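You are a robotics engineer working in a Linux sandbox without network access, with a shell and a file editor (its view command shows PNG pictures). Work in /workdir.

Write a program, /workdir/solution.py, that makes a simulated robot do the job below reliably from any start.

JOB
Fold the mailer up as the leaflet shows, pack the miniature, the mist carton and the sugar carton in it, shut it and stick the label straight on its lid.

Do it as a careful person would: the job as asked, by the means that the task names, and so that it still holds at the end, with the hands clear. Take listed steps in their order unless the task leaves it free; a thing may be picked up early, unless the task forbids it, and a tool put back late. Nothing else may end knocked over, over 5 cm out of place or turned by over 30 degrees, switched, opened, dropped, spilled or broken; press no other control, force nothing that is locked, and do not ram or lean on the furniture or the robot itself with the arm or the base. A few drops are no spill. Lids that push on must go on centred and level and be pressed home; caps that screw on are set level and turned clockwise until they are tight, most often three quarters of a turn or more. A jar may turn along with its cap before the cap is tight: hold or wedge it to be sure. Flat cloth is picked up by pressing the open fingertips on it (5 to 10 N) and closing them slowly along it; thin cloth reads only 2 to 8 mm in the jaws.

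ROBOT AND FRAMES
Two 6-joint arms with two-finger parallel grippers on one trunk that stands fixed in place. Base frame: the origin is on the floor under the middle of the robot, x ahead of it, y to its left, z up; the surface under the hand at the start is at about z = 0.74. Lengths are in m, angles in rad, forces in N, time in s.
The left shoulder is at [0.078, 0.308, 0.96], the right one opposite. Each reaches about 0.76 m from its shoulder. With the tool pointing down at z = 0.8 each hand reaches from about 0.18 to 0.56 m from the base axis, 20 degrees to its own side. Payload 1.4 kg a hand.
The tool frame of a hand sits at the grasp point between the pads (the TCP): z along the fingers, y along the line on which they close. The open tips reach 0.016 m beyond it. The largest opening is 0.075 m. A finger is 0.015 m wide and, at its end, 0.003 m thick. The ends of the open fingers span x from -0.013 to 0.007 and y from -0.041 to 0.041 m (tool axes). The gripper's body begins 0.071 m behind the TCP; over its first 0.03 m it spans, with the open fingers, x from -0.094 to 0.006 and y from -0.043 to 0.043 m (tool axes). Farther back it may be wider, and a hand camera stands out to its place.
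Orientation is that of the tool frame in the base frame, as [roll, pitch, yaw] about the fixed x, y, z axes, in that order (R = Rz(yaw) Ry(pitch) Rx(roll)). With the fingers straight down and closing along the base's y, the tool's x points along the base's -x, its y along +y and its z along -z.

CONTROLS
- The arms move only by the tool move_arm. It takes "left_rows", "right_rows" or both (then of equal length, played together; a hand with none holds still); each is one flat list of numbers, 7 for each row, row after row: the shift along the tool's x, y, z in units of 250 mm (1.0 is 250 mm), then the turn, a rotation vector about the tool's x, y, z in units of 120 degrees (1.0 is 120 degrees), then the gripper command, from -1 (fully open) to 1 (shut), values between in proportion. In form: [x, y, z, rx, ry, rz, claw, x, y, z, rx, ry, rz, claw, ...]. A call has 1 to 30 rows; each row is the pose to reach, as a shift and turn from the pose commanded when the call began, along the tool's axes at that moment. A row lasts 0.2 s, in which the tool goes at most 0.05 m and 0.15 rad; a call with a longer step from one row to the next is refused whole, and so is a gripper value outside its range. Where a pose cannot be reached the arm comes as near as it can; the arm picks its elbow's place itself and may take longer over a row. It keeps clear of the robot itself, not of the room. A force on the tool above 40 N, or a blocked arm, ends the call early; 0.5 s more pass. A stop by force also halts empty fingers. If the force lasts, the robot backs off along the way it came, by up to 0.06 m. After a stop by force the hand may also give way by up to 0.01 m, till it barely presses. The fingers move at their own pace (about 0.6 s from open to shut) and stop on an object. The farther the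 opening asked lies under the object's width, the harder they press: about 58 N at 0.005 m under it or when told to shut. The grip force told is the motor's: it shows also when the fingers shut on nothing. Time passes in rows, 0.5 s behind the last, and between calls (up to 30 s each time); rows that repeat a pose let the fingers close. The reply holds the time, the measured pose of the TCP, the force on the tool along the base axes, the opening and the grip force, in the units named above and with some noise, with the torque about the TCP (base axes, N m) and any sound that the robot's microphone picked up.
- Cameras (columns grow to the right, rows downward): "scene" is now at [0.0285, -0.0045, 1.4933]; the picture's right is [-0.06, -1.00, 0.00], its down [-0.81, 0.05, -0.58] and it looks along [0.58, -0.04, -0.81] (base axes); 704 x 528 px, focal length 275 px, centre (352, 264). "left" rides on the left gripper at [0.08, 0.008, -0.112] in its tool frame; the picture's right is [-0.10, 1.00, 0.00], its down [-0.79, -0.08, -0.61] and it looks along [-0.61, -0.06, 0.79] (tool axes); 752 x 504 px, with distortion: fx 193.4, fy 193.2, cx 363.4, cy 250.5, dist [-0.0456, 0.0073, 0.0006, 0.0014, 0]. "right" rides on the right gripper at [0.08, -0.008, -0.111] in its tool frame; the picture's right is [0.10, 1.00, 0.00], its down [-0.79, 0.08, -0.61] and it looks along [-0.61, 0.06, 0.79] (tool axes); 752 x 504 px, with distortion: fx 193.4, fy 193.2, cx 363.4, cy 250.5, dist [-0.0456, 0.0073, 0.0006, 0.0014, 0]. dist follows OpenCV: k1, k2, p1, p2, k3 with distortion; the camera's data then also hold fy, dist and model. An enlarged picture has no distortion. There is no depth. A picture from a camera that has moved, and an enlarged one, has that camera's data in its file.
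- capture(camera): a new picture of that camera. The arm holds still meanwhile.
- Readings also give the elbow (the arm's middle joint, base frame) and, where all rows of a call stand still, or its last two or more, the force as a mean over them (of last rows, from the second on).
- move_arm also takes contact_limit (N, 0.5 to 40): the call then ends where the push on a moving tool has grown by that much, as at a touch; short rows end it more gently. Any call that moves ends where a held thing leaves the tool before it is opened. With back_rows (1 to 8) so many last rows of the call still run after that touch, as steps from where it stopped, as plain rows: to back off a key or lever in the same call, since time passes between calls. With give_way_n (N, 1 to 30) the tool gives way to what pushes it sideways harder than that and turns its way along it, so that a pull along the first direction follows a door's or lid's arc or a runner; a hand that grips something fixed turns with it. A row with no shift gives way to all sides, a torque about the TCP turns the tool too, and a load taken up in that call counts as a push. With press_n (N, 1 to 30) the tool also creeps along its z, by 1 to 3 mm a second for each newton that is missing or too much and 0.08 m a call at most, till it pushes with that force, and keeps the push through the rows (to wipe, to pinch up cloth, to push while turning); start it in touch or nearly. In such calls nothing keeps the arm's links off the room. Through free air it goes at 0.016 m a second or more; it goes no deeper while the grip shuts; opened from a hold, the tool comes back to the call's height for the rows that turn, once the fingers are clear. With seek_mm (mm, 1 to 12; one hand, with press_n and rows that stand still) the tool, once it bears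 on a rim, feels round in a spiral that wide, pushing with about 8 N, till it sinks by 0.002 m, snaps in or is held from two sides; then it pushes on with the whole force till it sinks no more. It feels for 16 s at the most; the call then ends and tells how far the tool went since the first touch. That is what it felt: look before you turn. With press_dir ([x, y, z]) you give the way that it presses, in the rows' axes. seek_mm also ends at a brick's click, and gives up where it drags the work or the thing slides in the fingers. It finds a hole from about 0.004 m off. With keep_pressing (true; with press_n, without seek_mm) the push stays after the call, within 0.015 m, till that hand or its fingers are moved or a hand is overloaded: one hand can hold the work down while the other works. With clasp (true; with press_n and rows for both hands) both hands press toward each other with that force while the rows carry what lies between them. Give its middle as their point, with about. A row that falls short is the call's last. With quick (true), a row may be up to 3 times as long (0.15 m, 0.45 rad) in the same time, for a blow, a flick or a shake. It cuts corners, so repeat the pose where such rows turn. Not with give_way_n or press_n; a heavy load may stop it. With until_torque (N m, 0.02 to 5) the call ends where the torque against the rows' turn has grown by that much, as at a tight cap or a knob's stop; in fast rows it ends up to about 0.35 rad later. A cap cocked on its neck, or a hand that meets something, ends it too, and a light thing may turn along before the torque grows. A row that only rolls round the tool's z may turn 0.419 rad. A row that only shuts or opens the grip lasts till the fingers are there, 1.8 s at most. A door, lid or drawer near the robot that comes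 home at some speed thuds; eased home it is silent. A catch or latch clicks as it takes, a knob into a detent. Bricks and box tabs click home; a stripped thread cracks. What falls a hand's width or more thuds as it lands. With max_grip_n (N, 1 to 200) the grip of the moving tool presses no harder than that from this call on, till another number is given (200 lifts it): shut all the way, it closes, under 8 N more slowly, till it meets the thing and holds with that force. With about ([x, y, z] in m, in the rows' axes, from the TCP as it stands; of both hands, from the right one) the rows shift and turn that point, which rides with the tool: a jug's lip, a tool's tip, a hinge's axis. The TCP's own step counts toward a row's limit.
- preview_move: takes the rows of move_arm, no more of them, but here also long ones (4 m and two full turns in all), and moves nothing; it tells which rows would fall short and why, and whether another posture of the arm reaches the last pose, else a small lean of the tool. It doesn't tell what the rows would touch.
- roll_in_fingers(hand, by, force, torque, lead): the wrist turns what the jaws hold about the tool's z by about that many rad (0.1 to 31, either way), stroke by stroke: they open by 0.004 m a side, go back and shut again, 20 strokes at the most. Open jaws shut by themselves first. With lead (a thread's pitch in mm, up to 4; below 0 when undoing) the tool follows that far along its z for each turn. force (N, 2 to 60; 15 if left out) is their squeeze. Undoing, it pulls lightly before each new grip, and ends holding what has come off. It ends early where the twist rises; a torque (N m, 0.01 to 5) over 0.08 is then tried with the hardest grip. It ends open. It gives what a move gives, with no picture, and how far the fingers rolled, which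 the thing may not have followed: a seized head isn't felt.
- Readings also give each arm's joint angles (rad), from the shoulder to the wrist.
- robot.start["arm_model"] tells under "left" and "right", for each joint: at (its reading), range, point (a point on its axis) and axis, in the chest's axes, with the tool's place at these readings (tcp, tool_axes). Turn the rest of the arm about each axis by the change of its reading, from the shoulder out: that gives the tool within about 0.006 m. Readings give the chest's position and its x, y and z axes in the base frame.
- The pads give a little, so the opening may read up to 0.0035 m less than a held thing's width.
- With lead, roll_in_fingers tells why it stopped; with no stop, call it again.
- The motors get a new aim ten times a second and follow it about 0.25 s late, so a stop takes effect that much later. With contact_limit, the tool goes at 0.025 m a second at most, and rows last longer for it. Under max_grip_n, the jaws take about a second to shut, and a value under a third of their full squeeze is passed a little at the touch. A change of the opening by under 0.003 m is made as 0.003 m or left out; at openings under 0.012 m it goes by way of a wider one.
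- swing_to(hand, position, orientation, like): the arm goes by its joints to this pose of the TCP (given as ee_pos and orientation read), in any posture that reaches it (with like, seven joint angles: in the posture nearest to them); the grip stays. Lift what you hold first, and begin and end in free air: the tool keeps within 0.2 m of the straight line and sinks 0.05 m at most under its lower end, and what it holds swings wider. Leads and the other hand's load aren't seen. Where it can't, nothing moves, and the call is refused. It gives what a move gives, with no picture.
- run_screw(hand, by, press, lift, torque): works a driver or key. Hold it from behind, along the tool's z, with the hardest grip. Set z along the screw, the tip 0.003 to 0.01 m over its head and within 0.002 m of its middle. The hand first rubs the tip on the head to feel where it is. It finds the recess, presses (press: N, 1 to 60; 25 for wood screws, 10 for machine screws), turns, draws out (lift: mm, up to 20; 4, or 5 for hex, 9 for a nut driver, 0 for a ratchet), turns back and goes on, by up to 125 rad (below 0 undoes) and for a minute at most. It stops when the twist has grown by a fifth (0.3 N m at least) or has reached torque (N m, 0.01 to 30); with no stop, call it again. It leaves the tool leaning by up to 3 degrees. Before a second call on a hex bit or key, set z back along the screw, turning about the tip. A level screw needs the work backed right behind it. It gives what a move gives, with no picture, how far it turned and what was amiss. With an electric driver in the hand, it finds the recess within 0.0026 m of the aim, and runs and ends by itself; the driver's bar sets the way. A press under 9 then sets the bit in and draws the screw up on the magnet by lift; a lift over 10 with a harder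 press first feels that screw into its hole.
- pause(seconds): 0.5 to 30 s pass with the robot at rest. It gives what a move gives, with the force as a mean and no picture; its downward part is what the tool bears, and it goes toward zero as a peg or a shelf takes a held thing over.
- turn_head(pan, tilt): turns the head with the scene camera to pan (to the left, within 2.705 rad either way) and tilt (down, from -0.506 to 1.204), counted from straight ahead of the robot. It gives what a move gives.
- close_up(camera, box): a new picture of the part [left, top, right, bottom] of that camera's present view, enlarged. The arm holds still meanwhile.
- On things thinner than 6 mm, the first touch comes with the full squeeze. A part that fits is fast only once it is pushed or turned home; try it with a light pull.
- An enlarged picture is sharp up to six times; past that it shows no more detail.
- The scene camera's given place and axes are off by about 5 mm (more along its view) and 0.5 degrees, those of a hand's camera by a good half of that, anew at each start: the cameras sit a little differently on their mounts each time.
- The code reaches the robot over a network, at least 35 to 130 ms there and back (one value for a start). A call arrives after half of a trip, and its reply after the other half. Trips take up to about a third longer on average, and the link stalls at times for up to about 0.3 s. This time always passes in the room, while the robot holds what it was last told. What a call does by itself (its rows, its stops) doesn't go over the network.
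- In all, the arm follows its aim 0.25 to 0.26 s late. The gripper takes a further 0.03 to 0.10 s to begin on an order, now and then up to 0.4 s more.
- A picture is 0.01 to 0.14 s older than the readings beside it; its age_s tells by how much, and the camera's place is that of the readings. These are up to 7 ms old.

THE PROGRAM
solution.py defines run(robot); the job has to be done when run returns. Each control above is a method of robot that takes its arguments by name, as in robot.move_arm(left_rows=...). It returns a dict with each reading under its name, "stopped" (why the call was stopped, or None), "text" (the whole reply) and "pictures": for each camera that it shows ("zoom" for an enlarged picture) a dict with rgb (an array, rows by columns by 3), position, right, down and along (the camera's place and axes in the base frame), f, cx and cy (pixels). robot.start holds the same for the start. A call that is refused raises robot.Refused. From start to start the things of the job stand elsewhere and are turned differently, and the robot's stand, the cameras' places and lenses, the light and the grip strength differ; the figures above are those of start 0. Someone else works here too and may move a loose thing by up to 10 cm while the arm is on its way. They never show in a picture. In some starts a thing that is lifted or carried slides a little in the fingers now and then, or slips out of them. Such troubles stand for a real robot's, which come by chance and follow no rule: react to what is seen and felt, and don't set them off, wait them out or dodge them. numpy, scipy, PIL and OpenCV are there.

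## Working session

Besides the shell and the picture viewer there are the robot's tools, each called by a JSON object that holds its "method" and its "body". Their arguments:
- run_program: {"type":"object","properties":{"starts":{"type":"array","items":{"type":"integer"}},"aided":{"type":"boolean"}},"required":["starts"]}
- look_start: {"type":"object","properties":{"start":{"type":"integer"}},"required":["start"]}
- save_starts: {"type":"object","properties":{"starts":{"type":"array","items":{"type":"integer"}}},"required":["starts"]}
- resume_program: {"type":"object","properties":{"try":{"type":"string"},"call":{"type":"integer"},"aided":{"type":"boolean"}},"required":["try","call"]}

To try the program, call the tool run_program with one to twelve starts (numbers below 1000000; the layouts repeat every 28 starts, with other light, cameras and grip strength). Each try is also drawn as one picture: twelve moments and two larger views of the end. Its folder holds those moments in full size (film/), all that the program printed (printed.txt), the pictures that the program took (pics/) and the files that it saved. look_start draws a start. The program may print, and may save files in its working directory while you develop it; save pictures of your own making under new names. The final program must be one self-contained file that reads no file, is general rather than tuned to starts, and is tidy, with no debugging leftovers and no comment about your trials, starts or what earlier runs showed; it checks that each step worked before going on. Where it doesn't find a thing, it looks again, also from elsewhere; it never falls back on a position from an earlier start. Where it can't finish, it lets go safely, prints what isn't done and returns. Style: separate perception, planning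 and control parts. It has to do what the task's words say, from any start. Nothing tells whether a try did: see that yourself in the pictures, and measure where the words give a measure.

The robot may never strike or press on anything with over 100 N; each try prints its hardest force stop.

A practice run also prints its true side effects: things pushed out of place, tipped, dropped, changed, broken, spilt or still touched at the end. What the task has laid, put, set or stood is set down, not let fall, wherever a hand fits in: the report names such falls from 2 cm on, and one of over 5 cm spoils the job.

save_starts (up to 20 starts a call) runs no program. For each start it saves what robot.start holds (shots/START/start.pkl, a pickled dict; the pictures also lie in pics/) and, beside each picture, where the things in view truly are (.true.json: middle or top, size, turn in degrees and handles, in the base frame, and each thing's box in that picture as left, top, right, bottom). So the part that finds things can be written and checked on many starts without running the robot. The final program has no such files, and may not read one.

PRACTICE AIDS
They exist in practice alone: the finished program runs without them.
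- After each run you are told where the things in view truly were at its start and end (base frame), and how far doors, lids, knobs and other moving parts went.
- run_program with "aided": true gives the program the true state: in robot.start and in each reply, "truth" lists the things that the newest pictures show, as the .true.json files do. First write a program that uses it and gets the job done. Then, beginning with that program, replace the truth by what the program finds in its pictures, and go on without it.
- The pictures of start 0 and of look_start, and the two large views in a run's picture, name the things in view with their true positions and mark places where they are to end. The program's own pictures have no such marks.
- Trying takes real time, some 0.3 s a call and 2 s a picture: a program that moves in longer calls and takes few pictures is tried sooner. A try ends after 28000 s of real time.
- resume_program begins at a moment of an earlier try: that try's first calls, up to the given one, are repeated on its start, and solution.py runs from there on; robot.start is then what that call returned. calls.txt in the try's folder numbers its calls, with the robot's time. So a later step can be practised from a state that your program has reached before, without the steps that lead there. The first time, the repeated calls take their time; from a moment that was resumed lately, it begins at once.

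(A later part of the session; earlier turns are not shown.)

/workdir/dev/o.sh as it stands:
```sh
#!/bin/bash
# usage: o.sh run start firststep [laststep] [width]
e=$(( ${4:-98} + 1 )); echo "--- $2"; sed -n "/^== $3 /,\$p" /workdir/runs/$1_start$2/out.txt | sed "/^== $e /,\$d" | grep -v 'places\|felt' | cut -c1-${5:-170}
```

{"method": "run_program", "body": {"starts": [140,141,144,153,154,159,152,145,146,151,156,158], "aided": true}}

```text
start 140: the program ran to its end; ended at 1224 s after 1143 calls; force stops 0; side effects: none; picture: runs/083_start140/film.png
truly, at the start (base frame, m): mailer middle [0.472, -0.188, 0.741], turned -115.0 degrees; miniature middle [0.372, 0.128, 0.75], turned 23.0 degrees; mailer inside top [0.476, -0.19, 0.743], turned -115.0 degrees; mist carton middle [0.47, 0.213, 0.748], turned -78.0 degrees; sugar carton middle [0.559, 0.101, 0.748], turned -76.0 degrees; label middle [0.55, -0.471, 0.815], turned -84.0 degrees; mailer right inner wall middle [0.387, -0.368, 0.741], turned to -0.0 degrees (shut 90.0, open 0.0); mailer left front ear middle [0.448, -0.055, 0.741], turned to -0.0 degrees (shut 90.0, open 0.0); mailer right wall top middle [0.402, -0.336, 0.741], turned to -0.0 degrees (shut 90.0, open 0.0); mailer right outer wall middle [0.418, -0.303, 0.741], turned to -0.0 degrees (shut 90.0, open 0.0); mailer right front ear middle [0.354, -0.254, 0.741], turned to -0.0 degrees (shut 90.0, open 0.0); mailer front wall middle [0.4, -0.154, 0.741], turned to 0.0 degrees (shut 90.0, open 0.0); mailer left wall top middle [0.542, -0.04, 0.741], turned to -0.0 degrees (shut 90.0, open 0.0); mailer left outer wall middle [0.526, -0.073, 0.741], turned to -0.0 degrees (shut 90.0, open 0.0); mailer left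 inner wall middle [0.558, -0.007, 0.741], turned to -0.0 degrees (shut 90.0, open 0.0); mailer right back ear middle [0.496, -0.321, 0.741], turned to 0.0 degrees (shut 90.0, open 0.0)
truly, at the end (base frame, m): mailer middle [0.401, -0.008, 0.741], turned -77.0 degrees; mist carton middle [0.401, -0.004, 0.771], turned 102.0 degrees; sugar carton middle [0.401, -0.006, 0.788], turned -78.0 degrees; label middle [0.4, -0.009, 0.808], turned -78.0 degrees; label feeder middle [0.6, -0.466, 0.777], turned -84.0 degrees
truly, parts that move: mailer right inner wall turns from 90 (shut) to 0 (open) degrees: -0 at the start, -0 to 110.3 on the way, 97.6 at the end; mailer left front ear turns from 90 (shut) to 0 (open) degrees: -0 at the start, -25.1 to 153.6 on the way, 89.4 at the end; mailer right wall top turns from 90 (shut) to 0 (open) degrees: -0 at the start, -0.1 to 99.2 on the way, 81.7 at the end; mailer right outer wall turns from 90 (shut) to 0 (open) degrees: -0 at the start, -0 to 90.3 on the way, 89.6 at the end; mailer right front ear turns from 90 (shut) to 0 (open) degrees: -0 at the start, -24.9 to 153.8 on the way, 89.4 at the end; mailer front wall turns from 90 (shut) to 0 (open) degrees: 0 at the start, 0 to 145.5 on the way, 89.2 at the end; mailer left wall top turns from 90 (shut) to 0 (open) degrees: -0 at the start, -0.2 to 98.3 on the way, 94.8 at the end; mailer left outer wall turns from 90 (shut) to 0 (open) degrees: -0 at the start, -5.3 to 90.3 on the way, 89.6 at the end
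last state 1143 t 1223.5

start 141: the program ran to its end; ended at 1139 s after 1018 calls; force stops 0; side effects: none; picture: runs/083_start141/film.png
truly, at the start (base frame, m): mailer middle [0.46, 0.029, 0.741], turned -130.0 degrees; miniature middle [0.349, 0.379, 0.75], turned 31.0 degrees; mailer inside top [0.463, 0.027, 0.743], turned -130.0 degrees; mist carton middle [0.401, 0.246, 0.748], turned -131.0 degrees; sugar carton middle [0.541, 0.383, 0.748], turned 162.0 degrees; label middle [0.324, -0.42, 0.815], turned -65.0 degrees; mailer right wall top middle [0.355, -0.097, 0.741], turned to -0.0 degrees (shut 90.0, open 0.0); mailer right inner wall middle [0.332, -0.125, 0.741], turned to -0.0 degrees (shut 90.0, open 0.0); mailer right outer wall middle [0.379, -0.069, 0.741], turned to -0.0 degrees (shut 90.0, open 0.0); mailer right front ear middle [0.329, -0.006, 0.741], turned to -0.0 degrees (shut 90.0, open 0.0); mailer right back ear middle [0.45, -0.106, 0.741], turned to 0.0 degrees (shut 90.0, open 0.0); mailer front wall middle [0.398, 0.08, 0.741], turned to -0.0 degrees (shut 90.0, open 0.0); mailer right lid wing middle [0.513, -0.153, 0.741], turned to 0.0 degrees (shut 90.0, open 0.0); mailer back wall middle [0.521, -0.022, 0.741], turned to -0.0 degrees (shut 90.0, open 0.0); mailer left front ear middle [0.469, 0.164, 0.741], turned to -0.0 degrees (shut 90.0, open 0.0); mailer lid middle [0.582, -0.072, 0.741], turned to -0.0 degrees (shut 90.0, open 0.0)
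truly, at the end (base frame, m): mailer middle [0.418, -0.009, 0.741], turned -77.0 degrees; mailer inside top [0.422, -0.009, 0.743], turned -77.0 degrees; sugar carton middle [0.416, -0.002, 0.788], turned 102.0 degrees; label middle [0.418, -0.013, 0.808], turned -78.0 degrees; label feeder middle [0.369, -0.399, 0.777], turned -65.0 degrees
truly, parts that move: mailer right wall top turns from 90 (shut) to 0 (open) degrees: -0 at the start, -0.1 to 99.2 on the way, 81.9 at the end; mailer right inner wall turns from 90 (shut) to 0 (open) degrees: -0 at the start, -0 to 110.2 on the way, 97.4 at the end; mailer right outer wall turns from 90 (shut) to 0 (open) degrees: -0 at the start, -0 to 90.3 on the way, 89.6 at the end; mailer right front ear turns from 90 (shut) to 0 (open) degrees: -0 at the start, -27.9 to 155.8 on the way, 89.4 at the end; mailer right back ear turns from 90 (shut) to 0 (open) degrees: 0 at the start, 0 to 162.2 on the way, 89.4 at the end; mailer front wall turns from 90 (shut) to 0 (open) degrees: -0 at the start, -0 to 146.9 on the way, 89.2 at the end; mailer right lid wing turns from 90 (shut) to 0 (open) degrees: 0 at the start, 0 to 172 on the way, 100.8 at the end; mailer back wall turns from 90 (shut) to 0 (open) degrees: -0 at the start, -0 to 91.2 on the way, 91.1 at the end
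last state 1018 t 1138.8

start 144: the program ran to its end; ended at 1029 s after 873 calls; force stops 0; side effects: none; picture: runs/083_start144/film.png
truly, at the start (base frame, m): mailer middle [0.42, -0.05, 0.741], turned -95.0 degrees; miniature middle [0.465, 0.323, 0.75], turned -29.0 degrees; mailer inside top [0.424, -0.051, 0.743], turned -95.0 degrees; mist carton middle [0.565, 0.154, 0.748], turned 82.0 degrees; sugar carton middle [0.587, 0.311, 0.748], turned 28.0 degrees; label middle [0.551, -0.352, 0.815], turned -90.0 degrees; mailer right front ear middle [0.332, -0.153, 0.741], turned to -0.0 degrees (shut 90.0, open 0.0); mailer front wall middle [0.341, -0.043, 0.741], turned to -0.0 degrees (shut 90.0, open 0.0); mailer right outer wall middle [0.409, -0.177, 0.741], turned to -0.0 degrees (shut 90.0, open 0.0); mailer right wall top middle [0.406, -0.213, 0.741], turned to -0.0 degrees (shut 90.0, open 0.0); mailer right inner wall middle [0.402, -0.249, 0.741], turned to -0.0 degrees (shut 90.0, open 0.0); mailer right back ear middle [0.489, -0.167, 0.741], turned to 0.0 degrees (shut 90.0, open 0.0); mailer left front ear middle [0.352, 0.067, 0.741], turned to -0.0 degrees (shut 90.0, open 0.0); mailer back wall middle [0.5, -0.058, 0.741], turned to -0.0 degrees (shut 90.0, open 0.0); mailer left outer wall middle [0.432, 0.076, 0.741], turned to -0.0 degrees (shut 90.0, open 0.0); mailer right lid wing middle [0.568, -0.17, 0.741], turned to 0.0 degrees (shut 90.0, open 0.0)
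truly, at the end (base frame, m): mailer middle [0.385, 0.014, 0.741], turned -92.0 degrees; miniature middle [0.384, 0.009, 0.753], turned -92.0 degrees; mailer inside top [0.389, 0.014, 0.743], turned -92.0 degrees; mist carton middle [0.62, 0.196, 0.748], turned -122.0 degrees; sugar carton middle [0.587, 0.311, 0.748], turned 28.0 degrees; label middle [0.551, -0.352, 0.815], turned -90.0 degrees; label feeder middle [0.601, -0.352, 0.777], turned -90.0 degrees
truly, parts that move: mailer right front ear turns from 90 (shut) to 0 (open) degrees: -0 at the start, -23.3 to 153.7 on the way, 89.4 at the end; mailer front wall turns from 90 (shut) to 0 (open) degrees: -0 at the start, -0 to 144.9 on the way, 89 at the end; mailer right outer wall turns from 90 (shut) to 0 (open) degrees: -0 at the start, -0 to 90.3 on the way, 89.6 at the end; mailer right wall top turns from 90 (shut) to 0 (open) degrees: -0 at the start, -0.1 to 99.2 on the way, 82.4 at the end; mailer right inner wall turns from 90 (shut) to 0 (open) degrees: -0 at the start, -0 to 110.5 on the way, 96.9 at the end; mailer right back ear turns from 90 (shut) to 0 (open) degrees: 0 at the start, 0 to 163.4 on the way, 89.4 at the end; mailer left front ear turns from 90 (shut) to 0 (open) degrees: -0 at the start, -23.5 to 146.7 on the way, 89.4 at the end; mailer back wall turns from 90 (shut) to 0 (open) degrees: -0 at the start, -0.1 to 89.2 on the way, 89 at the end
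END: the step "packing the mist carton" does not succeed
last state 873 t 1029.2

start 153: the program ran to its end; ended at 1264 s after 1145 calls; force stops 0; side effects: none; picture: runs/083_start153/film.png
truly, at the start (base frame, m): mailer middle [0.528, -0.081, 0.741], turned 136.0 degrees; miniature middle [0.613, 0.236, 0.75], turned -25.0 degrees; mailer inside top [0.525, -0.084, 0.743], turned 136.0 degrees; mist carton middle [0.6, 0.396, 0.748], turned 134.0 degrees; sugar carton middle [0.415, 0.289, 0.748], turned -25.0 degrees; label middle [0.441, -0.363, 0.815], turned -94.0 degrees; mailer right lid wing middle [0.341, -0.119, 0.741], turned to 0.0 degrees (shut 90.0, open 0.0); mailer right back ear middle [0.394, -0.06, 0.741], turned to 0.0 degrees (shut 90.0, open 0.0); mailer lid middle [0.417, -0.194, 0.741], turned to -0.0 degrees (shut 90.0, open 0.0); mailer tuck flap middle [0.364, -0.247, 0.741], turned to -0.0 degrees (shut 90.0, open 0.0); mailer right inner wall middle [0.385, 0.059, 0.741], turned to -0.0 degrees (shut 90.0, open 0.0); mailer back wall middle [0.471, -0.138, 0.741], turned to -0.0 degrees (shut 90.0, open 0.0); mailer right wall top middle [0.411, 0.034, 0.741], turned to -0.0 degrees (shut 90.0, open 0.0); mailer right outer wall middle [0.437, 0.008, 0.741], turned to -0.0 degrees (shut 90.0, open 0.0); mailer right front ear middle [0.504, 0.052, 0.741], turned to -0.0 degrees (shut 90.0, open 0.0); mailer left lid wing middle [0.493, -0.268, 0.741], turned to 0.0 degrees (shut 90.0, open 0.0)
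truly, at the end (base frame, m): mailer middle [0.419, -0.024, 0.741], turned -83.0 degrees; sugar carton middle [0.418, -0.026, 0.788], turned -84.0 degrees; label middle [0.416, -0.027, 0.808], turned -82.0 degrees; label feeder middle [0.491, -0.367, 0.777], turned -94.0 degrees
truly, parts that move: mailer right lid wing turns from 90 (shut) to 0 (open) degrees: 0 at the start, 0 to 172 on the way, 103 at the end; mailer right back ear turns from 90 (shut) to 0 (open) degrees: 0 at the start, 0 to 164.2 on the way, 89.4 at the end; mailer lid turns from 90 (shut) to 0 (open) degrees: -0 at the start, -45.1 to 91.5 on the way, 91.5 at the end; mailer tuck flap turns from 90 (shut) to 0 (open) degrees: -0 at the start, -3 to 114.8 on the way, 88.1 at the end; mailer right inner wall turns from 90 (shut) to 0 (open) degrees: -0 at the start, -0 to 110.4 on the way, 98 at the end; mailer back wall turns from 90 (shut) to 0 (open) degrees: -0 at the start, -0.2 to 91.2 on the way, 91.1 at the end; mailer right wall top turns from 90 (shut) to 0 (open) degrees: -0 at the start, -0.1 to 99.3 on the way, 81.3 at the end; mailer right outer wall turns from 90 (shut) to 0 (open) degrees: -0 at the start, -0.3 to 90.3 on the way, 89.6 at the end
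last state 1145 t 1264.0

start 154: the program ran to its end; ended at 752 s after 718 calls; force stops 0; side effects: none; picture: runs/083_start154/film.png
truly, at the start (base frame, m): mailer middle [0.388, -0.042, 0.741], turned -101.0 degrees; miniature middle [0.346, 0.261, 0.75], turned 169.0 degrees; mailer inside top [0.392, -0.042, 0.743], turned -101.0 degrees; mist carton middle [0.539, 0.128, 0.748], turned -150.0 degrees; sugar carton middle [0.463, 0.273, 0.748], turned 73.0 degrees; label middle [0.547, -0.418, 0.815], turned -63.0 degrees; mailer left inner wall middle [0.427, 0.154, 0.741], turned to -0.0 degrees (shut 90.0, open 0.0); mailer left wall top middle [0.42, 0.119, 0.741], turned to -0.0 degrees (shut 90.0, open 0.0); mailer left front ear middle [0.333, 0.082, 0.741], turned to -0.0 degrees (shut 90.0, open 0.0); mailer left outer wall middle [0.413, 0.083, 0.741], turned to -0.0 degrees (shut 90.0, open 0.0); mailer right front ear middle [0.29, -0.134, 0.741], turned to -0.0 degrees (shut 90.0, open 0.0); mailer right outer wall middle [0.363, -0.166, 0.741], turned to -0.0 degrees (shut 90.0, open 0.0); mailer right wall top middle [0.356, -0.202, 0.741], turned to -0.0 degrees (shut 90.0, open 0.0); mailer front wall middle [0.31, -0.026, 0.741], turned to 0.0 degrees (shut 90.0, open 0.0); mailer right inner wall middle [0.349, -0.238, 0.741], turned to -0.0 degrees (shut 90.0, open 0.0); mailer left back ear middle [0.486, 0.051, 0.741], turned to 0.0 degrees (shut 90.0, open 0.0)
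truly, at the end (base frame, m): mailer middle [0.371, -0.07, 0.762], turned -84.0 degrees; miniature middle [0.35, 0.326, 0.75], turned 180.0 degrees; mist carton middle [0.541, 0.219, 0.748], turned -120.0 degrees; sugar carton middle [0.465, 0.342, 0.748], turned 90.0 degrees; label middle [0.547, -0.418, 0.815], turned -63.0 degrees; mailer right inner wall middle [0.392, -0.269, 0.763], turned to 0.0 degrees (shut 90.0, open 0.0); mailer right wall top middle [0.388, -0.233, 0.763], turned to -0.0 degrees (shut 90.0, open 0.0); mailer right outer wall middle [0.385, -0.197, 0.763], turned to 0.3 degrees (shut 90.0, open 0.0); mailer right front ear middle [0.369, -0.161, 0.806], turned to 89.7 degrees (shut 90.0, open 0.0); label feeder middle [0.591, -0.395, 0.777], turned -63.0 degrees
truly, parts that move: mailer left inner wall turns from 90 (shut) to 0 (open) degrees: -0 at the start, -0 to 110 on the way, 101.9 at the end; mailer left wall top turns from 90 (shut) to 0 (open) degrees: -0 at the start, -0.1 to 84.6 on the way, 77.4 at the end; mailer left front ear turns from 90 (shut) to 0 (open) degrees: -0 at the start, -34.7 to 158 on the way, 89.4 at the end; mailer left outer wall turns from 90 (shut) to 0 (open) degrees: -0 at the start, -5.9 to 90 on the way, 89.6 at the end; mailer right front ear turns from 90 (shut) to 0 (open) degrees: -0 at the start, -34.8 to 154.2 on the way, 89.7 at the end; mailer right outer wall turns from 90 (shut) to 0 (open) degrees: -0 at the start, -0.3 to 5 on the way, 0.3 at the end; mailer right wall top turns from 90 (shut) to 0 (open) degrees: -0 at the start, -0.1 to 0.2 on the way, -0 at the end; mailer front wall turns from 90 (shut) to 0 (open) degrees: 0 at the start, 0 to 148.7 on the way, 84.6 at the end
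END: the mailer is out of shape at the step "the back and left walls"
last state 718 t 747.9

start 159: the program ran to its end; ended at 1183 s after 1073 calls; force stops 0; side effects: none; picture: runs/083_start159/film.png
truly, at the start (base frame, m): mailer middle [0.452, -0.044, 0.741], turned -133.0 degrees; miniature middle [0.367, 0.164, 0.75], turned 99.0 degrees; mailer inside top [0.455, -0.047, 0.743], turned -133.0 degrees; mist carton middle [0.422, 0.283, 0.748], turned -138.0 degrees; sugar carton middle [0.488, 0.193, 0.748], turned -178.0 degrees; label middle [0.437, -0.493, 0.815], turned -76.0 degrees; mailer right front ear middle [0.319, -0.072, 0.741], turned to -0.0 degrees (shut 90.0, open 0.0); mailer right outer wall middle [0.365, -0.138, 0.741], turned to -0.0 degrees (shut 90.0, open 0.0); mailer right wall top middle [0.34, -0.165, 0.741], turned to -0.0 degrees (shut 90.0, open 0.0); mailer right inner wall middle [0.316, -0.191, 0.741], turned to -0.0 degrees (shut 90.0, open 0.0); mailer right back ear middle [0.434, -0.179, 0.741], turned to 0.0 degrees (shut 90.0, open 0.0); mailer front wall middle [0.393, 0.01, 0.741], turned to -0.0 degrees (shut 90.0, open 0.0); mailer left front ear middle [0.469, 0.09, 0.741], turned to -0.0 degrees (shut 90.0, open 0.0); mailer back wall middle [0.51, -0.099, 0.741], turned to -0.0 degrees (shut 90.0, open 0.0); mailer right lid wing middle [0.495, -0.229, 0.741], turned to 0.0 degrees (shut 90.0, open 0.0); mailer left outer wall middle [0.538, 0.049, 0.741], turned to -0.0 degrees (shut 90.0, open 0.0)
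truly, at the end (base frame, m): mailer middle [0.43, -0.02, 0.741], turned -83.0 degrees; sugar carton middle [0.43, -0.019, 0.788], turned 98.0 degrees; label middle [0.425, -0.02, 0.808], turned -83.0 degrees; label feeder middle [0.485, -0.481, 0.777], turned -76.0 degrees
truly, parts that move: mailer right front ear turns from 90 (shut) to 0 (open) degrees: -0 at the start, -26.2 to 153.2 on the way, 89.4 at the end; mailer right outer wall turns from 90 (shut) to 0 (open) degrees: -0 at the start, -0 to 90.3 on the way, 89.6 at the end; mailer right wall top turns from 90 (shut) to 0 (open) degrees: -0 at the start, -0.1 to 99.2 on the way, 81.5 at the end; mailer right inner wall turns from 90 (shut) to 0 (open) degrees: -0 at the start, -0 to 110.2 on the way, 97.8 at the end; mailer right back ear turns from 90 (shut) to 0 (open) degrees: 0 at the start, 0 to 172 on the way, 89.4 at the end; mailer front wall turns from 90 (shut) to 0 (open) degrees: -0 at the start, -0 to 145.9 on the way, 89.2 at the end; mailer left front ear turns from 90 (shut) to 0 (open) degrees: -0 at the start, -26.4 to 151.8 on the way, 89.4 at the end; mailer back wall turns from 90 (shut) to 0 (open) degrees: -0 at the start, -0.2 to 91.2 on the way, 91.1 at the end
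last state 1073 t 1183.3

start 152: the program ran to its end; ended at 1198 s after 1053 calls; force stops 0; side effects: none; picture: runs/083_start152/film.png
truly, at the start (base frame, m): mailer middle [0.431, -0.013, 0.741], turned -156.0 degrees; miniature middle [0.331, 0.285, 0.75], turned 52.0 degrees; mailer inside top [0.432, -0.017, 0.743], turned -156.0 degrees; mist carton middle [0.57, 0.23, 0.748], turned -79.0 degrees; sugar carton middle [0.447, 0.347, 0.748], turned 77.0 degrees; label middle [0.322, -0.432, 0.815], turned -67.0 degrees; mailer right outer wall middle [0.315, -0.064, 0.741], turned to -0.0 degrees (shut 90.0, open 0.0); mailer right wall top middle [0.281, -0.079, 0.741], turned to -0.0 degrees (shut 90.0, open 0.0); mailer right back ear middle [0.362, -0.129, 0.741], turned to 0.0 degrees (shut 90.0, open 0.0); mailer right inner wall middle [0.248, -0.094, 0.741], turned to -0.0 degrees (shut 90.0, open 0.0); mailer right front ear middle [0.298, 0.014, 0.741], turned to -0.0 degrees (shut 90.0, open 0.0); mailer right lid wing middle [0.397, -0.2, 0.741], turned to 0.0 degrees (shut 90.0, open 0.0); mailer front wall middle [0.399, 0.06, 0.741], turned to -0.0 degrees (shut 90.0, open 0.0); mailer back wall middle [0.463, -0.086, 0.741], turned to -0.0 degrees (shut 90.0, open 0.0); mailer left front ear middle [0.5, 0.103, 0.741], turned to -0.0 degrees (shut 90.0, open 0.0); mailer lid middle [0.495, -0.158, 0.741], turned to -0.0 degrees (shut 90.0, open 0.0)
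truly, at the end (base frame, m): sugar carton middle [0.397, 0.002, 0.788], turned 97.0 degrees; label middle [0.399, 0.005, 0.808], turned -82.0 degrees; label feeder middle [0.368, -0.412, 0.777], turned -67.0 degrees
truly, parts that move: mailer right outer wall turns from 90 (shut) to 0 (open) degrees: -0 at the start, -0 to 90.3 on the way, 89.6 at the end; mailer right wall top turns from 90 (shut) to 0 (open) degrees: -0 at the start, -0.1 to 99.3 on the way, 81.7 at the end; mailer right back ear turns from 90 (shut) to 0 (open) degrees: 0 at the start, 0 to 166.2 on the way, 89.4 at the end; mailer right inner wall turns from 90 (shut) to 0 (open) degrees: -0 at the start, -0 to 109.8 on the way, 97.6 at the end; mailer right front ear turns from 90 (shut) to 0 (open) degrees: -0 at the start, -27.9 to 152.1 on the way, 89.4 at the end; mailer right lid wing turns from 90 (shut) to 0 (open) degrees: 0 at the start, 0 to 172 on the way, 100.8 at the end; mailer front wall turns from 90 (shut) to 0 (open) degrees: -0 at the start, -0 to 146.9 on the way, 89.2 at the end; mailer back wall turns from 90 (shut) to 0 (open) degrees: -0 at the start, -0.1 to 91.2 on the way, 91.1 at the end
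last state 1053 t 1197.6

start 145: the program ran to its end; ended at 1080 s after 1029 calls; force stops 0; side effects: none; picture: runs/083_start145/film.png
truly, at the start (base frame, m): mailer middle [0.425, -0.045, 0.741], turned -96.0 degrees; miniature middle [0.374, 0.265, 0.75], turned -5.0 degrees; mailer inside top [0.429, -0.046, 0.743], turned -96.0 degrees; mist carton middle [0.59, 0.196, 0.748], turned -11.0 degrees; sugar carton middle [0.428, 0.373, 0.748], turned 153.0 degrees; label middle [0.407, -0.37, 0.815], turned -101.0 degrees; mailer right front ear middle [0.336, -0.147, 0.741], turned to -0.0 degrees (shut 90.0, open 0.0); mailer left inner wall middle [0.444, 0.154, 0.741], turned to -0.0 degrees (shut 90.0, open 0.0); mailer front wall middle [0.345, -0.037, 0.741], turned to 0.0 degrees (shut 90.0, open 0.0); mailer left front ear middle [0.358, 0.072, 0.741], turned to -0.0 degrees (shut 90.0, open 0.0); mailer left wall top middle [0.441, 0.118, 0.741], turned to -0.0 degrees (shut 90.0, open 0.0); mailer right outer wall middle [0.412, -0.172, 0.741], turned to -0.0 degrees (shut 90.0, open 0.0); mailer right wall top middle [0.409, -0.208, 0.741], turned to -0.0 degrees (shut 90.0, open 0.0); mailer left outer wall middle [0.437, 0.081, 0.741], turned to -0.0 degrees (shut 90.0, open 0.0); mailer right inner wall middle [0.405, -0.244, 0.741], turned to -0.0 degrees (shut 90.0, open 0.0); mailer right back ear middle [0.492, -0.163, 0.741], turned to 0.0 degrees (shut 90.0, open 0.0)
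truly, at the end (base frame, m): mailer middle [0.426, -0.019, 0.741], turned -81.0 degrees; mist carton middle [0.426, -0.014, 0.771], turned -80.0 degrees; sugar carton middle [0.426, -0.017, 0.788], turned 101.0 degrees; label middle [0.425, -0.021, 0.808], turned -80.0 degrees; label feeder middle [0.456, -0.38, 0.777], turned -101.0 degrees
truly, parts that move: mailer right front ear turns from 90 (shut) to 0 (open) degrees: -0 at the start, -29.8 to 157.5 on the way, 89.4 at the end; mailer left inner wall turns from 90 (shut) to 0 (open) degrees: -0 at the start, -0 to 110.3 on the way, 84.6 at the end; mailer front wall turns from 90 (shut) to 0 (open) degrees: 0 at the start, 0 to 147.5 on the way, 89.2 at the end; mailer left front ear turns from 90 (shut) to 0 (open) degrees: -0 at the start, -29.9 to 154.2 on the way, 89.4 at the end; mailer left wall top turns from 90 (shut) to 0 (open) degrees: -0 at the start, -0.2 to 98.7 on the way, 94.8 at the end; mailer right outer wall turns from 90 (shut) to 0 (open) degrees: -0 at the start, -0 to 90.3 on the way, 89.6 at the end; mailer right wall top turns from 90 (shut) to 0 (open) degrees: -0 at the start, -0.1 to 99.1 on the way, 82.4 at the end; mailer left outer wall turns from 90 (shut) to 0 (open) degrees: -0 at the start, -5.5 to 90.4 on the way, 89.6 at the end
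last state 1029 t 1079.6

start 146: the program ran to its end; ended at 1087 s after 1028 calls; force stops 0; side effects: none; picture: runs/083_start146/film.png
truly, at the start (base frame, m): mailer middle [0.391, 0.004, 0.741], turned -79.0 degrees; miniature middle [0.311, 0.311, 0.75], turned 66.0 degrees; mailer inside top [0.394, 0.005, 0.743], turned -79.0 degrees; mist carton middle [0.449, 0.299, 0.748], turned 33.0 degrees; sugar carton middle [0.46, 0.407, 0.748], turned -5.0 degrees; label middle [0.321, -0.308, 0.815], turned -105.0 degrees; label feeder middle [0.369, -0.321, 0.777], turned -105.0 degrees; mailer left inner wall middle [0.352, 0.2, 0.741], turned to -0.0 degrees (shut 90.0, open 0.0); mailer left wall top middle [0.359, 0.165, 0.741], turned to -0.0 degrees (shut 90.0, open 0.0); mailer left outer wall middle [0.366, 0.129, 0.741], turned to -0.0 degrees (shut 90.0, open 0.0); mailer left front ear middle [0.293, 0.097, 0.741], turned to -0.0 degrees (shut 90.0, open 0.0); mailer right inner wall middle [0.429, -0.192, 0.741], turned to -0.0 degrees (shut 90.0, open 0.0); mailer left back ear middle [0.446, 0.127, 0.741], turned to 0.0 degrees (shut 90.0, open 0.0); mailer right wall top middle [0.422, -0.157, 0.741], turned to -0.0 degrees (shut 90.0, open 0.0); mailer right front ear middle [0.335, -0.119, 0.741], turned to -0.0 degrees (shut 90.0, open 0.0); mailer left lid wing middle [0.525, 0.139, 0.741], turned to 0.0 degrees (shut 90.0, open 0.0)
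truly, at the end (base frame, m): mailer middle [0.413, 0.002, 0.741], turned -77.0 degrees; mailer inside top [0.417, 0.003, 0.743], turned -77.0 degrees; sugar carton middle [0.411, 0.004, 0.788], turned -78.0 degrees; label middle [0.411, -0.002, 0.808], turned -78.0 degrees; label feeder middle [0.369, -0.321, 0.777], turned -105.0 degrees
truly, parts that move: mailer left inner wall turns from 90 (shut) to 0 (open) degrees: -0 at the start, -0 to 110 on the way, 85 at the end; mailer left wall top turns from 90 (shut) to 0 (open) degrees: -0 at the start, -0.1 to 97.8 on the way, 94.3 at the end; mailer left outer wall turns from 90 (shut) to 0 (open) degrees: -0 at the start, -6.5 to 90.4 on the way, 89.6 at the end; mailer left front ear turns from 90 (shut) to 0 (open) degrees: -0 at the start, -24.5 to 152.5 on the way, 89.4 at the end; mailer right inner wall turns from 90 (shut) to 0 (open) degrees: -0 at the start, -0 to 110.2 on the way, 97.4 at the end; mailer left back ear turns from 90 (shut) to 0 (open) degrees: 0 at the start, 0 to 166.7 on the way, 89.4 at the end; mailer right wall top turns from 90 (shut) to 0 (open) degrees: -0 at the start, -0.1 to 99.2 on the way, 82 at the end; mailer right front ear turns from 90 (shut) to 0 (open) degrees: -0 at the start, -24.3 to 155.3 on the way, 89.4 at the end
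last state 1028 t 1086.7

start 151: the program ran to its end; ended at 1227 s after 981 calls; force stops 0; side effects: none; picture: runs/083_start151/film.png
truly, at the start (base frame, m): mailer middle [0.357, -0.059, 0.741], turned 57.0 degrees; miniature middle [0.247, 0.242, 0.75], turned 112.0 degrees; mailer inside top [0.354, -0.057, 0.743], turned 57.0 degrees; mist carton middle [0.348, 0.162, 0.748], turned -57.0 degrees; sugar carton middle [0.371, 0.279, 0.748], turned -129.0 degrees; label middle [0.27, -0.424, 0.815], turned -57.0 degrees; mailer left outer wall middle [0.288, -0.166, 0.741], turned to -0.0 degrees (shut 90.0, open 0.0); mailer left back ear middle [0.231, -0.109, 0.741], turned to 0.0 degrees (shut 90.0, open 0.0); mailer back wall middle [0.29, -0.015, 0.741], turned to -0.0 degrees (shut 90.0, open 0.0); mailer right lid wing middle [0.283, 0.116, 0.741], turned to 0.0 degrees (shut 90.0, open 0.0); mailer right back ear middle [0.352, 0.076, 0.741], turned to 0.0 degrees (shut 90.0, open 0.0); mailer left front ear middle [0.363, -0.194, 0.741], turned to -0.0 degrees (shut 90.0, open 0.0); mailer left wall top middle [0.268, -0.197, 0.741], turned to -0.0 degrees (shut 90.0, open 0.0); mailer front wall middle [0.424, -0.103, 0.741], turned to -0.0 degrees (shut 90.0, open 0.0); mailer right inner wall middle [0.466, 0.108, 0.741], turned to -0.0 degrees (shut 90.0, open 0.0); mailer right wall top middle [0.447, 0.078, 0.741], turned to -0.0 degrees (shut 90.0, open 0.0)
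truly, at the end (base frame, m): mailer middle [0.363, -0.059, 0.742], turned 56.0 degrees; miniature middle [0.247, 0.242, 0.75], turned 112.0 degrees; mailer inside top [0.359, -0.057, 0.743], turned 56.0 degrees; mist carton middle [0.277, 0.367, 0.748], turned -61.0 degrees; sugar carton middle [0.371, 0.279, 0.748], turned -129.0 degrees; label middle [0.27, -0.424, 0.815], turned -57.0 degrees; label feeder middle [0.312, -0.396, 0.777], turned -57.0 degrees; mailer left inner wall middle [0.25, -0.224, 0.742], turned to -0.0 degrees (shut 90.0, open 0.0); mailer left wall top middle [0.27, -0.194, 0.742], turned to 0.2 degrees (shut 90.0, open 0.0); mailer left front ear middle [0.365, -0.194, 0.742], turned to 0.0 degrees (shut 90.0, open 0.0); mailer left outer wall middle [0.291, -0.164, 0.741], turned to -0.0 degrees (shut 90.0, open 0.0)
truly, parts that move: mailer left outer wall turns from 90 (shut) to 0 (open) degrees: -0 at the start, -0 to -0 on the way, -0 at the end; mailer left back ear turns from 90 (shut) to 0 (open) degrees: 0 at the start, 0 to 0 on the way, 0 at the end; mailer back wall turns from 90 (shut) to 0 (open) degrees: -0 at the start, -0 to -0 on the way, -0 at the end; mailer right lid wing turns from 90 (shut) to 0 (open) degrees: 0 at the start, 0 to 0 on the way, -0 at the end; mailer right back ear turns from 90 (shut) to 0 (open) degrees: 0 at the start, 0 to 0 on the way, 0 at the end; mailer left front ear turns from 90 (shut) to 0 (open) degrees: -0 at the start, -0 to -0 on the way, 0 at the end; mailer left wall top turns from 90 (shut) to 0 (open) degrees: -0 at the start, -0 to 0.2 on the way, 0.2 at the end; mailer front wall turns from 90 (shut) to 0 (open) degrees: -0 at the start, -0 to -0 on the way, 0 at the end
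END: the step "the left back ear" does not succeed
last state 981 t 1226.7

start 156: the program ran to its end; ended at 1349 s after 1218 calls; force stops 0; side effects: none; picture: runs/083_start156/film.png
truly, at the start (base frame, m): mailer middle [0.246, -0.065, 0.741], turned -89.0 degrees; miniature middle [0.422, 0.177, 0.75], turned -100.0 degrees; mailer inside top [0.25, -0.065, 0.743], turned -89.0 degrees; mist carton middle [0.47, 0.319, 0.748], turned -76.0 degrees; sugar carton middle [0.509, 0.121, 0.748], turned -7.0 degrees; label middle [0.31, -0.408, 0.815], turned -61.0 degrees; mailer right back ear middle [0.327, -0.173, 0.741], turned to 0.0 degrees (shut 90.0, open 0.0); mailer right lid wing middle [0.406, -0.167, 0.741], turned to 0.0 degrees (shut 90.0, open 0.0); mailer left inner wall middle [0.241, 0.135, 0.741], turned to -0.0 degrees (shut 90.0, open 0.0); mailer left wall top middle [0.242, 0.099, 0.741], turned to -0.0 degrees (shut 90.0, open 0.0); mailer left back ear middle [0.322, 0.047, 0.741], turned to 0.0 degrees (shut 90.0, open 0.0); mailer left outer wall middle [0.243, 0.062, 0.741], turned to -0.0 degrees (shut 90.0, open 0.0); mailer back wall middle [0.326, -0.063, 0.741], turned to -0.0 degrees (shut 90.0, open 0.0); mailer right outer wall middle [0.249, -0.192, 0.741], turned to -0.0 degrees (shut 90.0, open 0.0); mailer lid middle [0.404, -0.061, 0.741], turned to -0.0 degrees (shut 90.0, open 0.0); mailer left lid wing middle [0.401, 0.045, 0.741], turned to 0.0 degrees (shut 90.0, open 0.0)
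truly, at the end (base frame, m): mailer middle [0.397, -0.014, 0.741], turned -84.0 degrees; mist carton middle [0.395, -0.013, 0.771], turned -84.0 degrees; sugar carton middle [0.393, -0.013, 0.788], turned -84.0 degrees; label middle [0.4, -0.003, 0.808], turned -76.0 degrees; label feeder middle [0.354, -0.384, 0.777], turned -61.0 degrees
truly, parts that move: mailer right back ear turns from 90 (shut) to 0 (open) degrees: 0 at the start, 0 to 160.7 on the way, 89.4 at the end; mailer right lid wing turns from 90 (shut) to 0 (open) degrees: 0 at the start, 0 to 172 on the way, 102.4 at the end; mailer left inner wall turns from 90 (shut) to 0 (open) degrees: -0 at the start, -0 to 110.2 on the way, 96.9 at the end; mailer left wall top turns from 90 (shut) to 0 (open) degrees: -0 at the start, -0.2 to 98.8 on the way, 82.4 at the end; mailer left back ear turns from 90 (shut) to 0 (open) degrees: 0 at the start, 0 to 161.8 on the way, 89.8 at the end; mailer left outer wall turns from 90 (shut) to 0 (open) degrees: -0 at the start, -5.9 to 90.4 on the way, 89.6 at the end; mailer back wall turns from 90 (shut) to 0 (open) degrees: -0 at the start, -0 to 91.2 on the way, 91.1 at the end; mailer right outer wall turns from 90 (shut) to 0 (open) degrees: -0 at the start, -0 to 90.3 on the way, 89.6 at the end
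last state 1218 t 1348.5

start 158: the program ran to its end; ended at 1132 s after 1020 calls; force stops 0; side effects: none; picture: runs/083_start158/film.png
truly, at the start (base frame, m): mailer middle [0.381, -0.032, 0.741], turned -90.0 degrees; miniature middle [0.473, 0.344, 0.75], turned -97.0 degrees; mailer inside top [0.385, -0.032, 0.743], turned -90.0 degrees; mist carton middle [0.583, 0.349, 0.748], turned -86.0 degrees; sugar carton middle [0.518, 0.23, 0.748], turned 171.0 degrees; label middle [0.421, -0.379, 0.815], turned -108.0 degrees; label feeder middle [0.469, -0.394, 0.777], turned -108.0 degrees; mailer right inner wall middle [0.38, -0.232, 0.741], turned to -0.0 degrees (shut 90.0, open 0.0); mailer right wall top middle [0.38, -0.196, 0.741], turned to -0.0 degrees (shut 90.0, open 0.0); mailer right outer wall middle [0.381, -0.159, 0.741], turned to -0.0 degrees (shut 90.0, open 0.0); mailer right front ear middle [0.302, -0.142, 0.741], turned to -0.0 degrees (shut 90.0, open 0.0); mailer right back ear middle [0.459, -0.143, 0.741], turned to 0.0 degrees (shut 90.0, open 0.0); mailer left inner wall middle [0.383, 0.168, 0.741], turned to -0.0 degrees (shut 90.0, open 0.0)
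truly, at the end (base frame, m): mailer middle [0.429, -0.027, 0.741], turned -86.0 degrees; miniature middle [0.429, -0.025, 0.753], turned -86.0 degrees; mailer inside top [0.433, -0.027, 0.743], turned -86.0 degrees; mist carton middle [0.428, -0.02, 0.771], turned 94.0 degrees; sugar carton middle [0.428, -0.027, 0.788], turned 95.0 degrees; label middle [0.427, -0.028, 0.808], turned -85.0 degrees; label feeder middle [0.469, -0.394, 0.777], turned -108.0 degrees
truly, parts that move: mailer right inner wall turns from 90 (shut) to 0 (open) degrees: -0 at the start, -0 to 110.3 on the way, 96.7 at the end; mailer right wall top turns from 90 (shut) to 0 (open) degrees: -0 at the start, -0.1 to 99.1 on the way, 82.6 at the end; mailer right outer wall turns from 90 (shut) to 0 (open) degrees: -0 at the start, -0 to 90.3 on the way, 89.6 at the end; mailer right front ear turns from 90 (shut) to 0 (open) degrees: -0 at the start, -32 to 157.3 on the way, 89.4 at the end; mailer right back ear turns from 90 (shut) to 0 (open) degrees: 0 at the start, 0 to 162 on the way, 89.4 at the end; mailer left inner wall turns from 90 (shut) to 0 (open) degrees: -0 at the start, -0 to 107.1 on the way, 84.6 at the end; mailer left outer wall turns from 90 (shut) to 0 (open) degrees: -0 at the start, -6.1 to 90.4 on the way, 89.6 at the end; mailer left wall top turns from 90 (shut) to 0 (open) degrees: -0 at the start, -0.1 to 98.8 on the way, 94.8 at the end
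last state 1020 t 1132.0
```

```bash
cd /workdir
bash dev/o.sh 083 144 8 8 150 | head -30; grep -n "aside\|take" runs/083_start144/out.txt | head; bash dev/o.sh 083 154 5 5 130 | head -60; bash dev/o.sh 083 156 14 14
```

```text
--- 144
== 8 packing the mist carton state687 t=739
#691 take mist carton lean 0 [ -6. -60.   0.]
#709 take mist carton lean 38 [-31.  10.   0.]
#716 take mist carton lean 38 [-29.   9.   0.]
#723 take mist carton lean 38 [-24.   9.   0.]
#729 take mist carton lean 38 [-31.   9.   0.]
packing the mist carton: the mist carton cannot be picked up
== 8 packing the mist carton state736 t=818
#740 take mist carton lean 38 [-33.  11.   0.]
#747 take mist carton lean 38 [-30.   9.   0.]
#754 take mist carton lean 38 [-34.  10.   0.]
#761 take mist carton lean 38 [-32.   8.   0.]
#768 take mist carton lean 38 [-34.  10.   0.]
#775 take mist carton lean 38 [-30.   9.   0.]
packing the mist carton: the mist carton cannot be picked up
== 8 packing the mist carton state782 t=889
#786 take mist carton lean 38 [-30.   9.   0.]
#793 take mist carton lean 38 [-31.   8.   0.]
#800 take mist carton lean 38 [-32.   8.   0.]
#807 take mist carton lean 38 [-33.   9.   0.]
#813 take mist carton lean 38 [-31.   8.   0.]
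#820 take mist carton lean 38 [-32.   9.   0.]
packing the mist carton: the mist carton cannot be picked up
== 8 packing the mist carton state827 t=960
#831 take mist carton lean 38 [-29.  11.   0.]
#838 take mist carton lean 38 [-31.   9.   0.]
#845 take mist carton lean 38 [-33.  10.   0.]
#852 take mist carton lean 38 [-28.  10.   0.]
#859 take mist carton lean 38 [-21.   9.   0.]
5:#72 take mist carton lean 0 [-3.  9.  0.]
6:#102 aside mist carton [0.59  0.205 0.74 ] 60
89:#651 take miniature lean 0 [ 9. -1.  0.]
93:#691 take mist carton lean 0 [ -6. -60.   0.]
94:#709 take mist carton lean 38 [-31.  10.   0.]
95:#716 take mist carton lean 38 [-29.   9.   0.]
96:#723 take mist carton lean 38 [-24.   9.   0.]
97:#729 take mist carton lean 38 [-31.   9.   0.]
100:#740 take mist carton lean 38 [-33.  11.   0.]
101:#747 take mist carton lean 38 [-30.   9.   0.]
--- 154
== 5 the back and left walls state456 t=488
#460 take miniature lean 0 [-0. -2.  0.]
#484 aside miniature [0.35  0.325 0.74 ] 180
#488 take sugar carton lean 0 [-1. -1.  0.]
#514 aside sugar carton [0.47 0.34 0.74] 90
 531 turned R(e 0,2,2 L 0,-3,3 w2) F=93 B=58 beR=90 |1,-1,-0 t2
 539 turned R(e 0,2,1 L 0,-4,4 w2) B=83 |1,-1,-0 t2
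 547 turned R(e 0,1,1 L 0,-2,4 w2) 
 554 obs F=88 B=87 
 559 lid back L(e -1,-5,-1 L -1,3,-3 w0) Lid=-46 Fl=-3 
 563 obs Lid=-24 
 568 raised R(e 1,-0,-0 L 0,-3,4 w2) B=45 beR=84 |-2,-40,-2 t13
 575 obs beR=91 |-1,-8,-1 t11 B~70 Lid~-62 oL~15 moved -1,-15,2
 578 obs oR=3 |-1,-8,-1 t11 F~100 B~70 Lid~-62
 581 obs |2,-10,0 t12 F~100 B~68
 590 obs F=92 B=34 feL=81 |5,-1,-0 B~69 feL~94 moved -3,-9,-1
 599 turned R(e 3,-1,-2 L -0,-3,7 w2) B=76 |4,-2,-0
 606 obs F=88 |-2,-3,-1 feL~94 moved 7,-1,-0
 607 obs feL~94
 612 raised R(e 2,-1,-1 L -0,-2,4 w2) B=49 |-1,3,1 t28
 619 obs B=77 oL=10 tL=6 iL=6 
 622 90 L(e -1,2,1 L -2,0,-4 w58) feL=88 oL=84 |1,-5,2
 628 inside L(e -2,3,2 L 7,-0,1 w33) beL=89 oL=89 tL=78 iL=92 
 631 out 15 L(e 14,8,4 L 13,-1,2 w33) R(e 5,-10,-8 L 7,-1,-16 w2) tL=70 iL=110 beR=88 |-6,2,-2
 634 down L(e 16,1,-12 L 14,-1,-8 w33) R(e 5,-9,-8 L 7,-1,-16 w2) tL=74 iL=106 |-6,2,-2
 639 out 16 L(e 28,5,-1 L 12,-2,6 w33) R(e -7,-10,-8 L 9,-1,-15 w2) |-21,2,-2 t3
 642 down L(e 31,-0,-15 L 14,-2,-7 w33) R(e -7,-10,-8 L 9,0,-18 w2) beR=83 |-22,3,-3
 647 out 16 L(e 31,3,-4 L 12,-2,8 w33) R(e -8,-10,-8 L 9,-1,-15 w2) beR=86 |-24,5,-3 t4
 650 down L(e 33,-2,-15 L 14,-2,-8 w33) R(e -9,-10,-9 L 9,0,-17 w2) beR=82 |-24,4,-3
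 655 out 17 L(e 34,2,-2 L 12,-2,8 w33) R(e -10,-10,-9 L 10,-1,-15 w2) |-27,5,-4 t4
 658 down L(e 37,-2,-15 L 14,-2,-9 w33) R(e -11,-10,-9 L 10,0,-17 w2) |-28,5,-4
 663 out 17 L(e 36,2,-2 L 12,-1,8 w33) R(e -12,-10,-9 L 11,-1,-15 w2) tL=77 iL=103 |-29,6,-5 t4
 666 down L(e 39,-3,-16 L 14,-2,-8 w33) R(e -12,-10,-9 L 10,0,-17 w2) beR=80 |-30,5,-5
 671 out 18 L(e 39,2,0 L 12,-1,8 w33) R(e -14,-10,-9 L 11,-1,-14 w2) beR=83 |-33,7,-5 t5
 674 down L(e 43,-3,-16 L 15,-2,-9 w33) R(e -15,-11,-9 L 11,1,-18 w2) beR=79 |-33,6,-5
 683 park F=85 |-24,7,-6 t2
 690 park B=42 |-5,-7,6 t22
 695 SEARCH
 697 SEARCH
 699 obs |-46,55,-96 t26 B~78 tL~90 iL~90 beR~96 moved 20,49,95 MIS 0.30
   why [ 0.3451 -0.0164  0.844 ] q [ 0.61  0.33  2.39 -0.51  0.88 -0.49] room 0.66 things 0.003 table 0.313 other 0.360 z 0.064 pl
   why [ 0.3517 -0.1546  0.844 ] q [1.29 1.06 0.92 0.98 2.69 1.35] room 0.20 things 0.032 table 0.254 other 0.107 z 0.064 plat 0.0
the back and left walls: the left hand finds no free way
 706 SEARCH
 708 SEARCH
 710 obs |-52,47,-93 t26 B~78 Lid~-55 tL~90 iL~90 moved 3,6,-3 MIS 0.26
 711 park |-52,47,-93 t26
 714 SEARCH
 716 SEARCH
 718 obs |-34,82,-106 t26 Lid~-44 oL~75 moved -1,-25,13 MIS 0.29
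END: the mailer is out of shape at the step "the back and left walls"
last state 718 t 747.9
--- 156
== 14 the label state1162 t=1274
 1181 obs wL~90 wR~90
#1182 held label None
 1202 park |-2,3,1
 1215 park |-1,3,1
#1218 label (array([-0.0101,  0.0038,  0.    ]), np.float64(7.382933682382131))
last state 1218 t 1348.5
```

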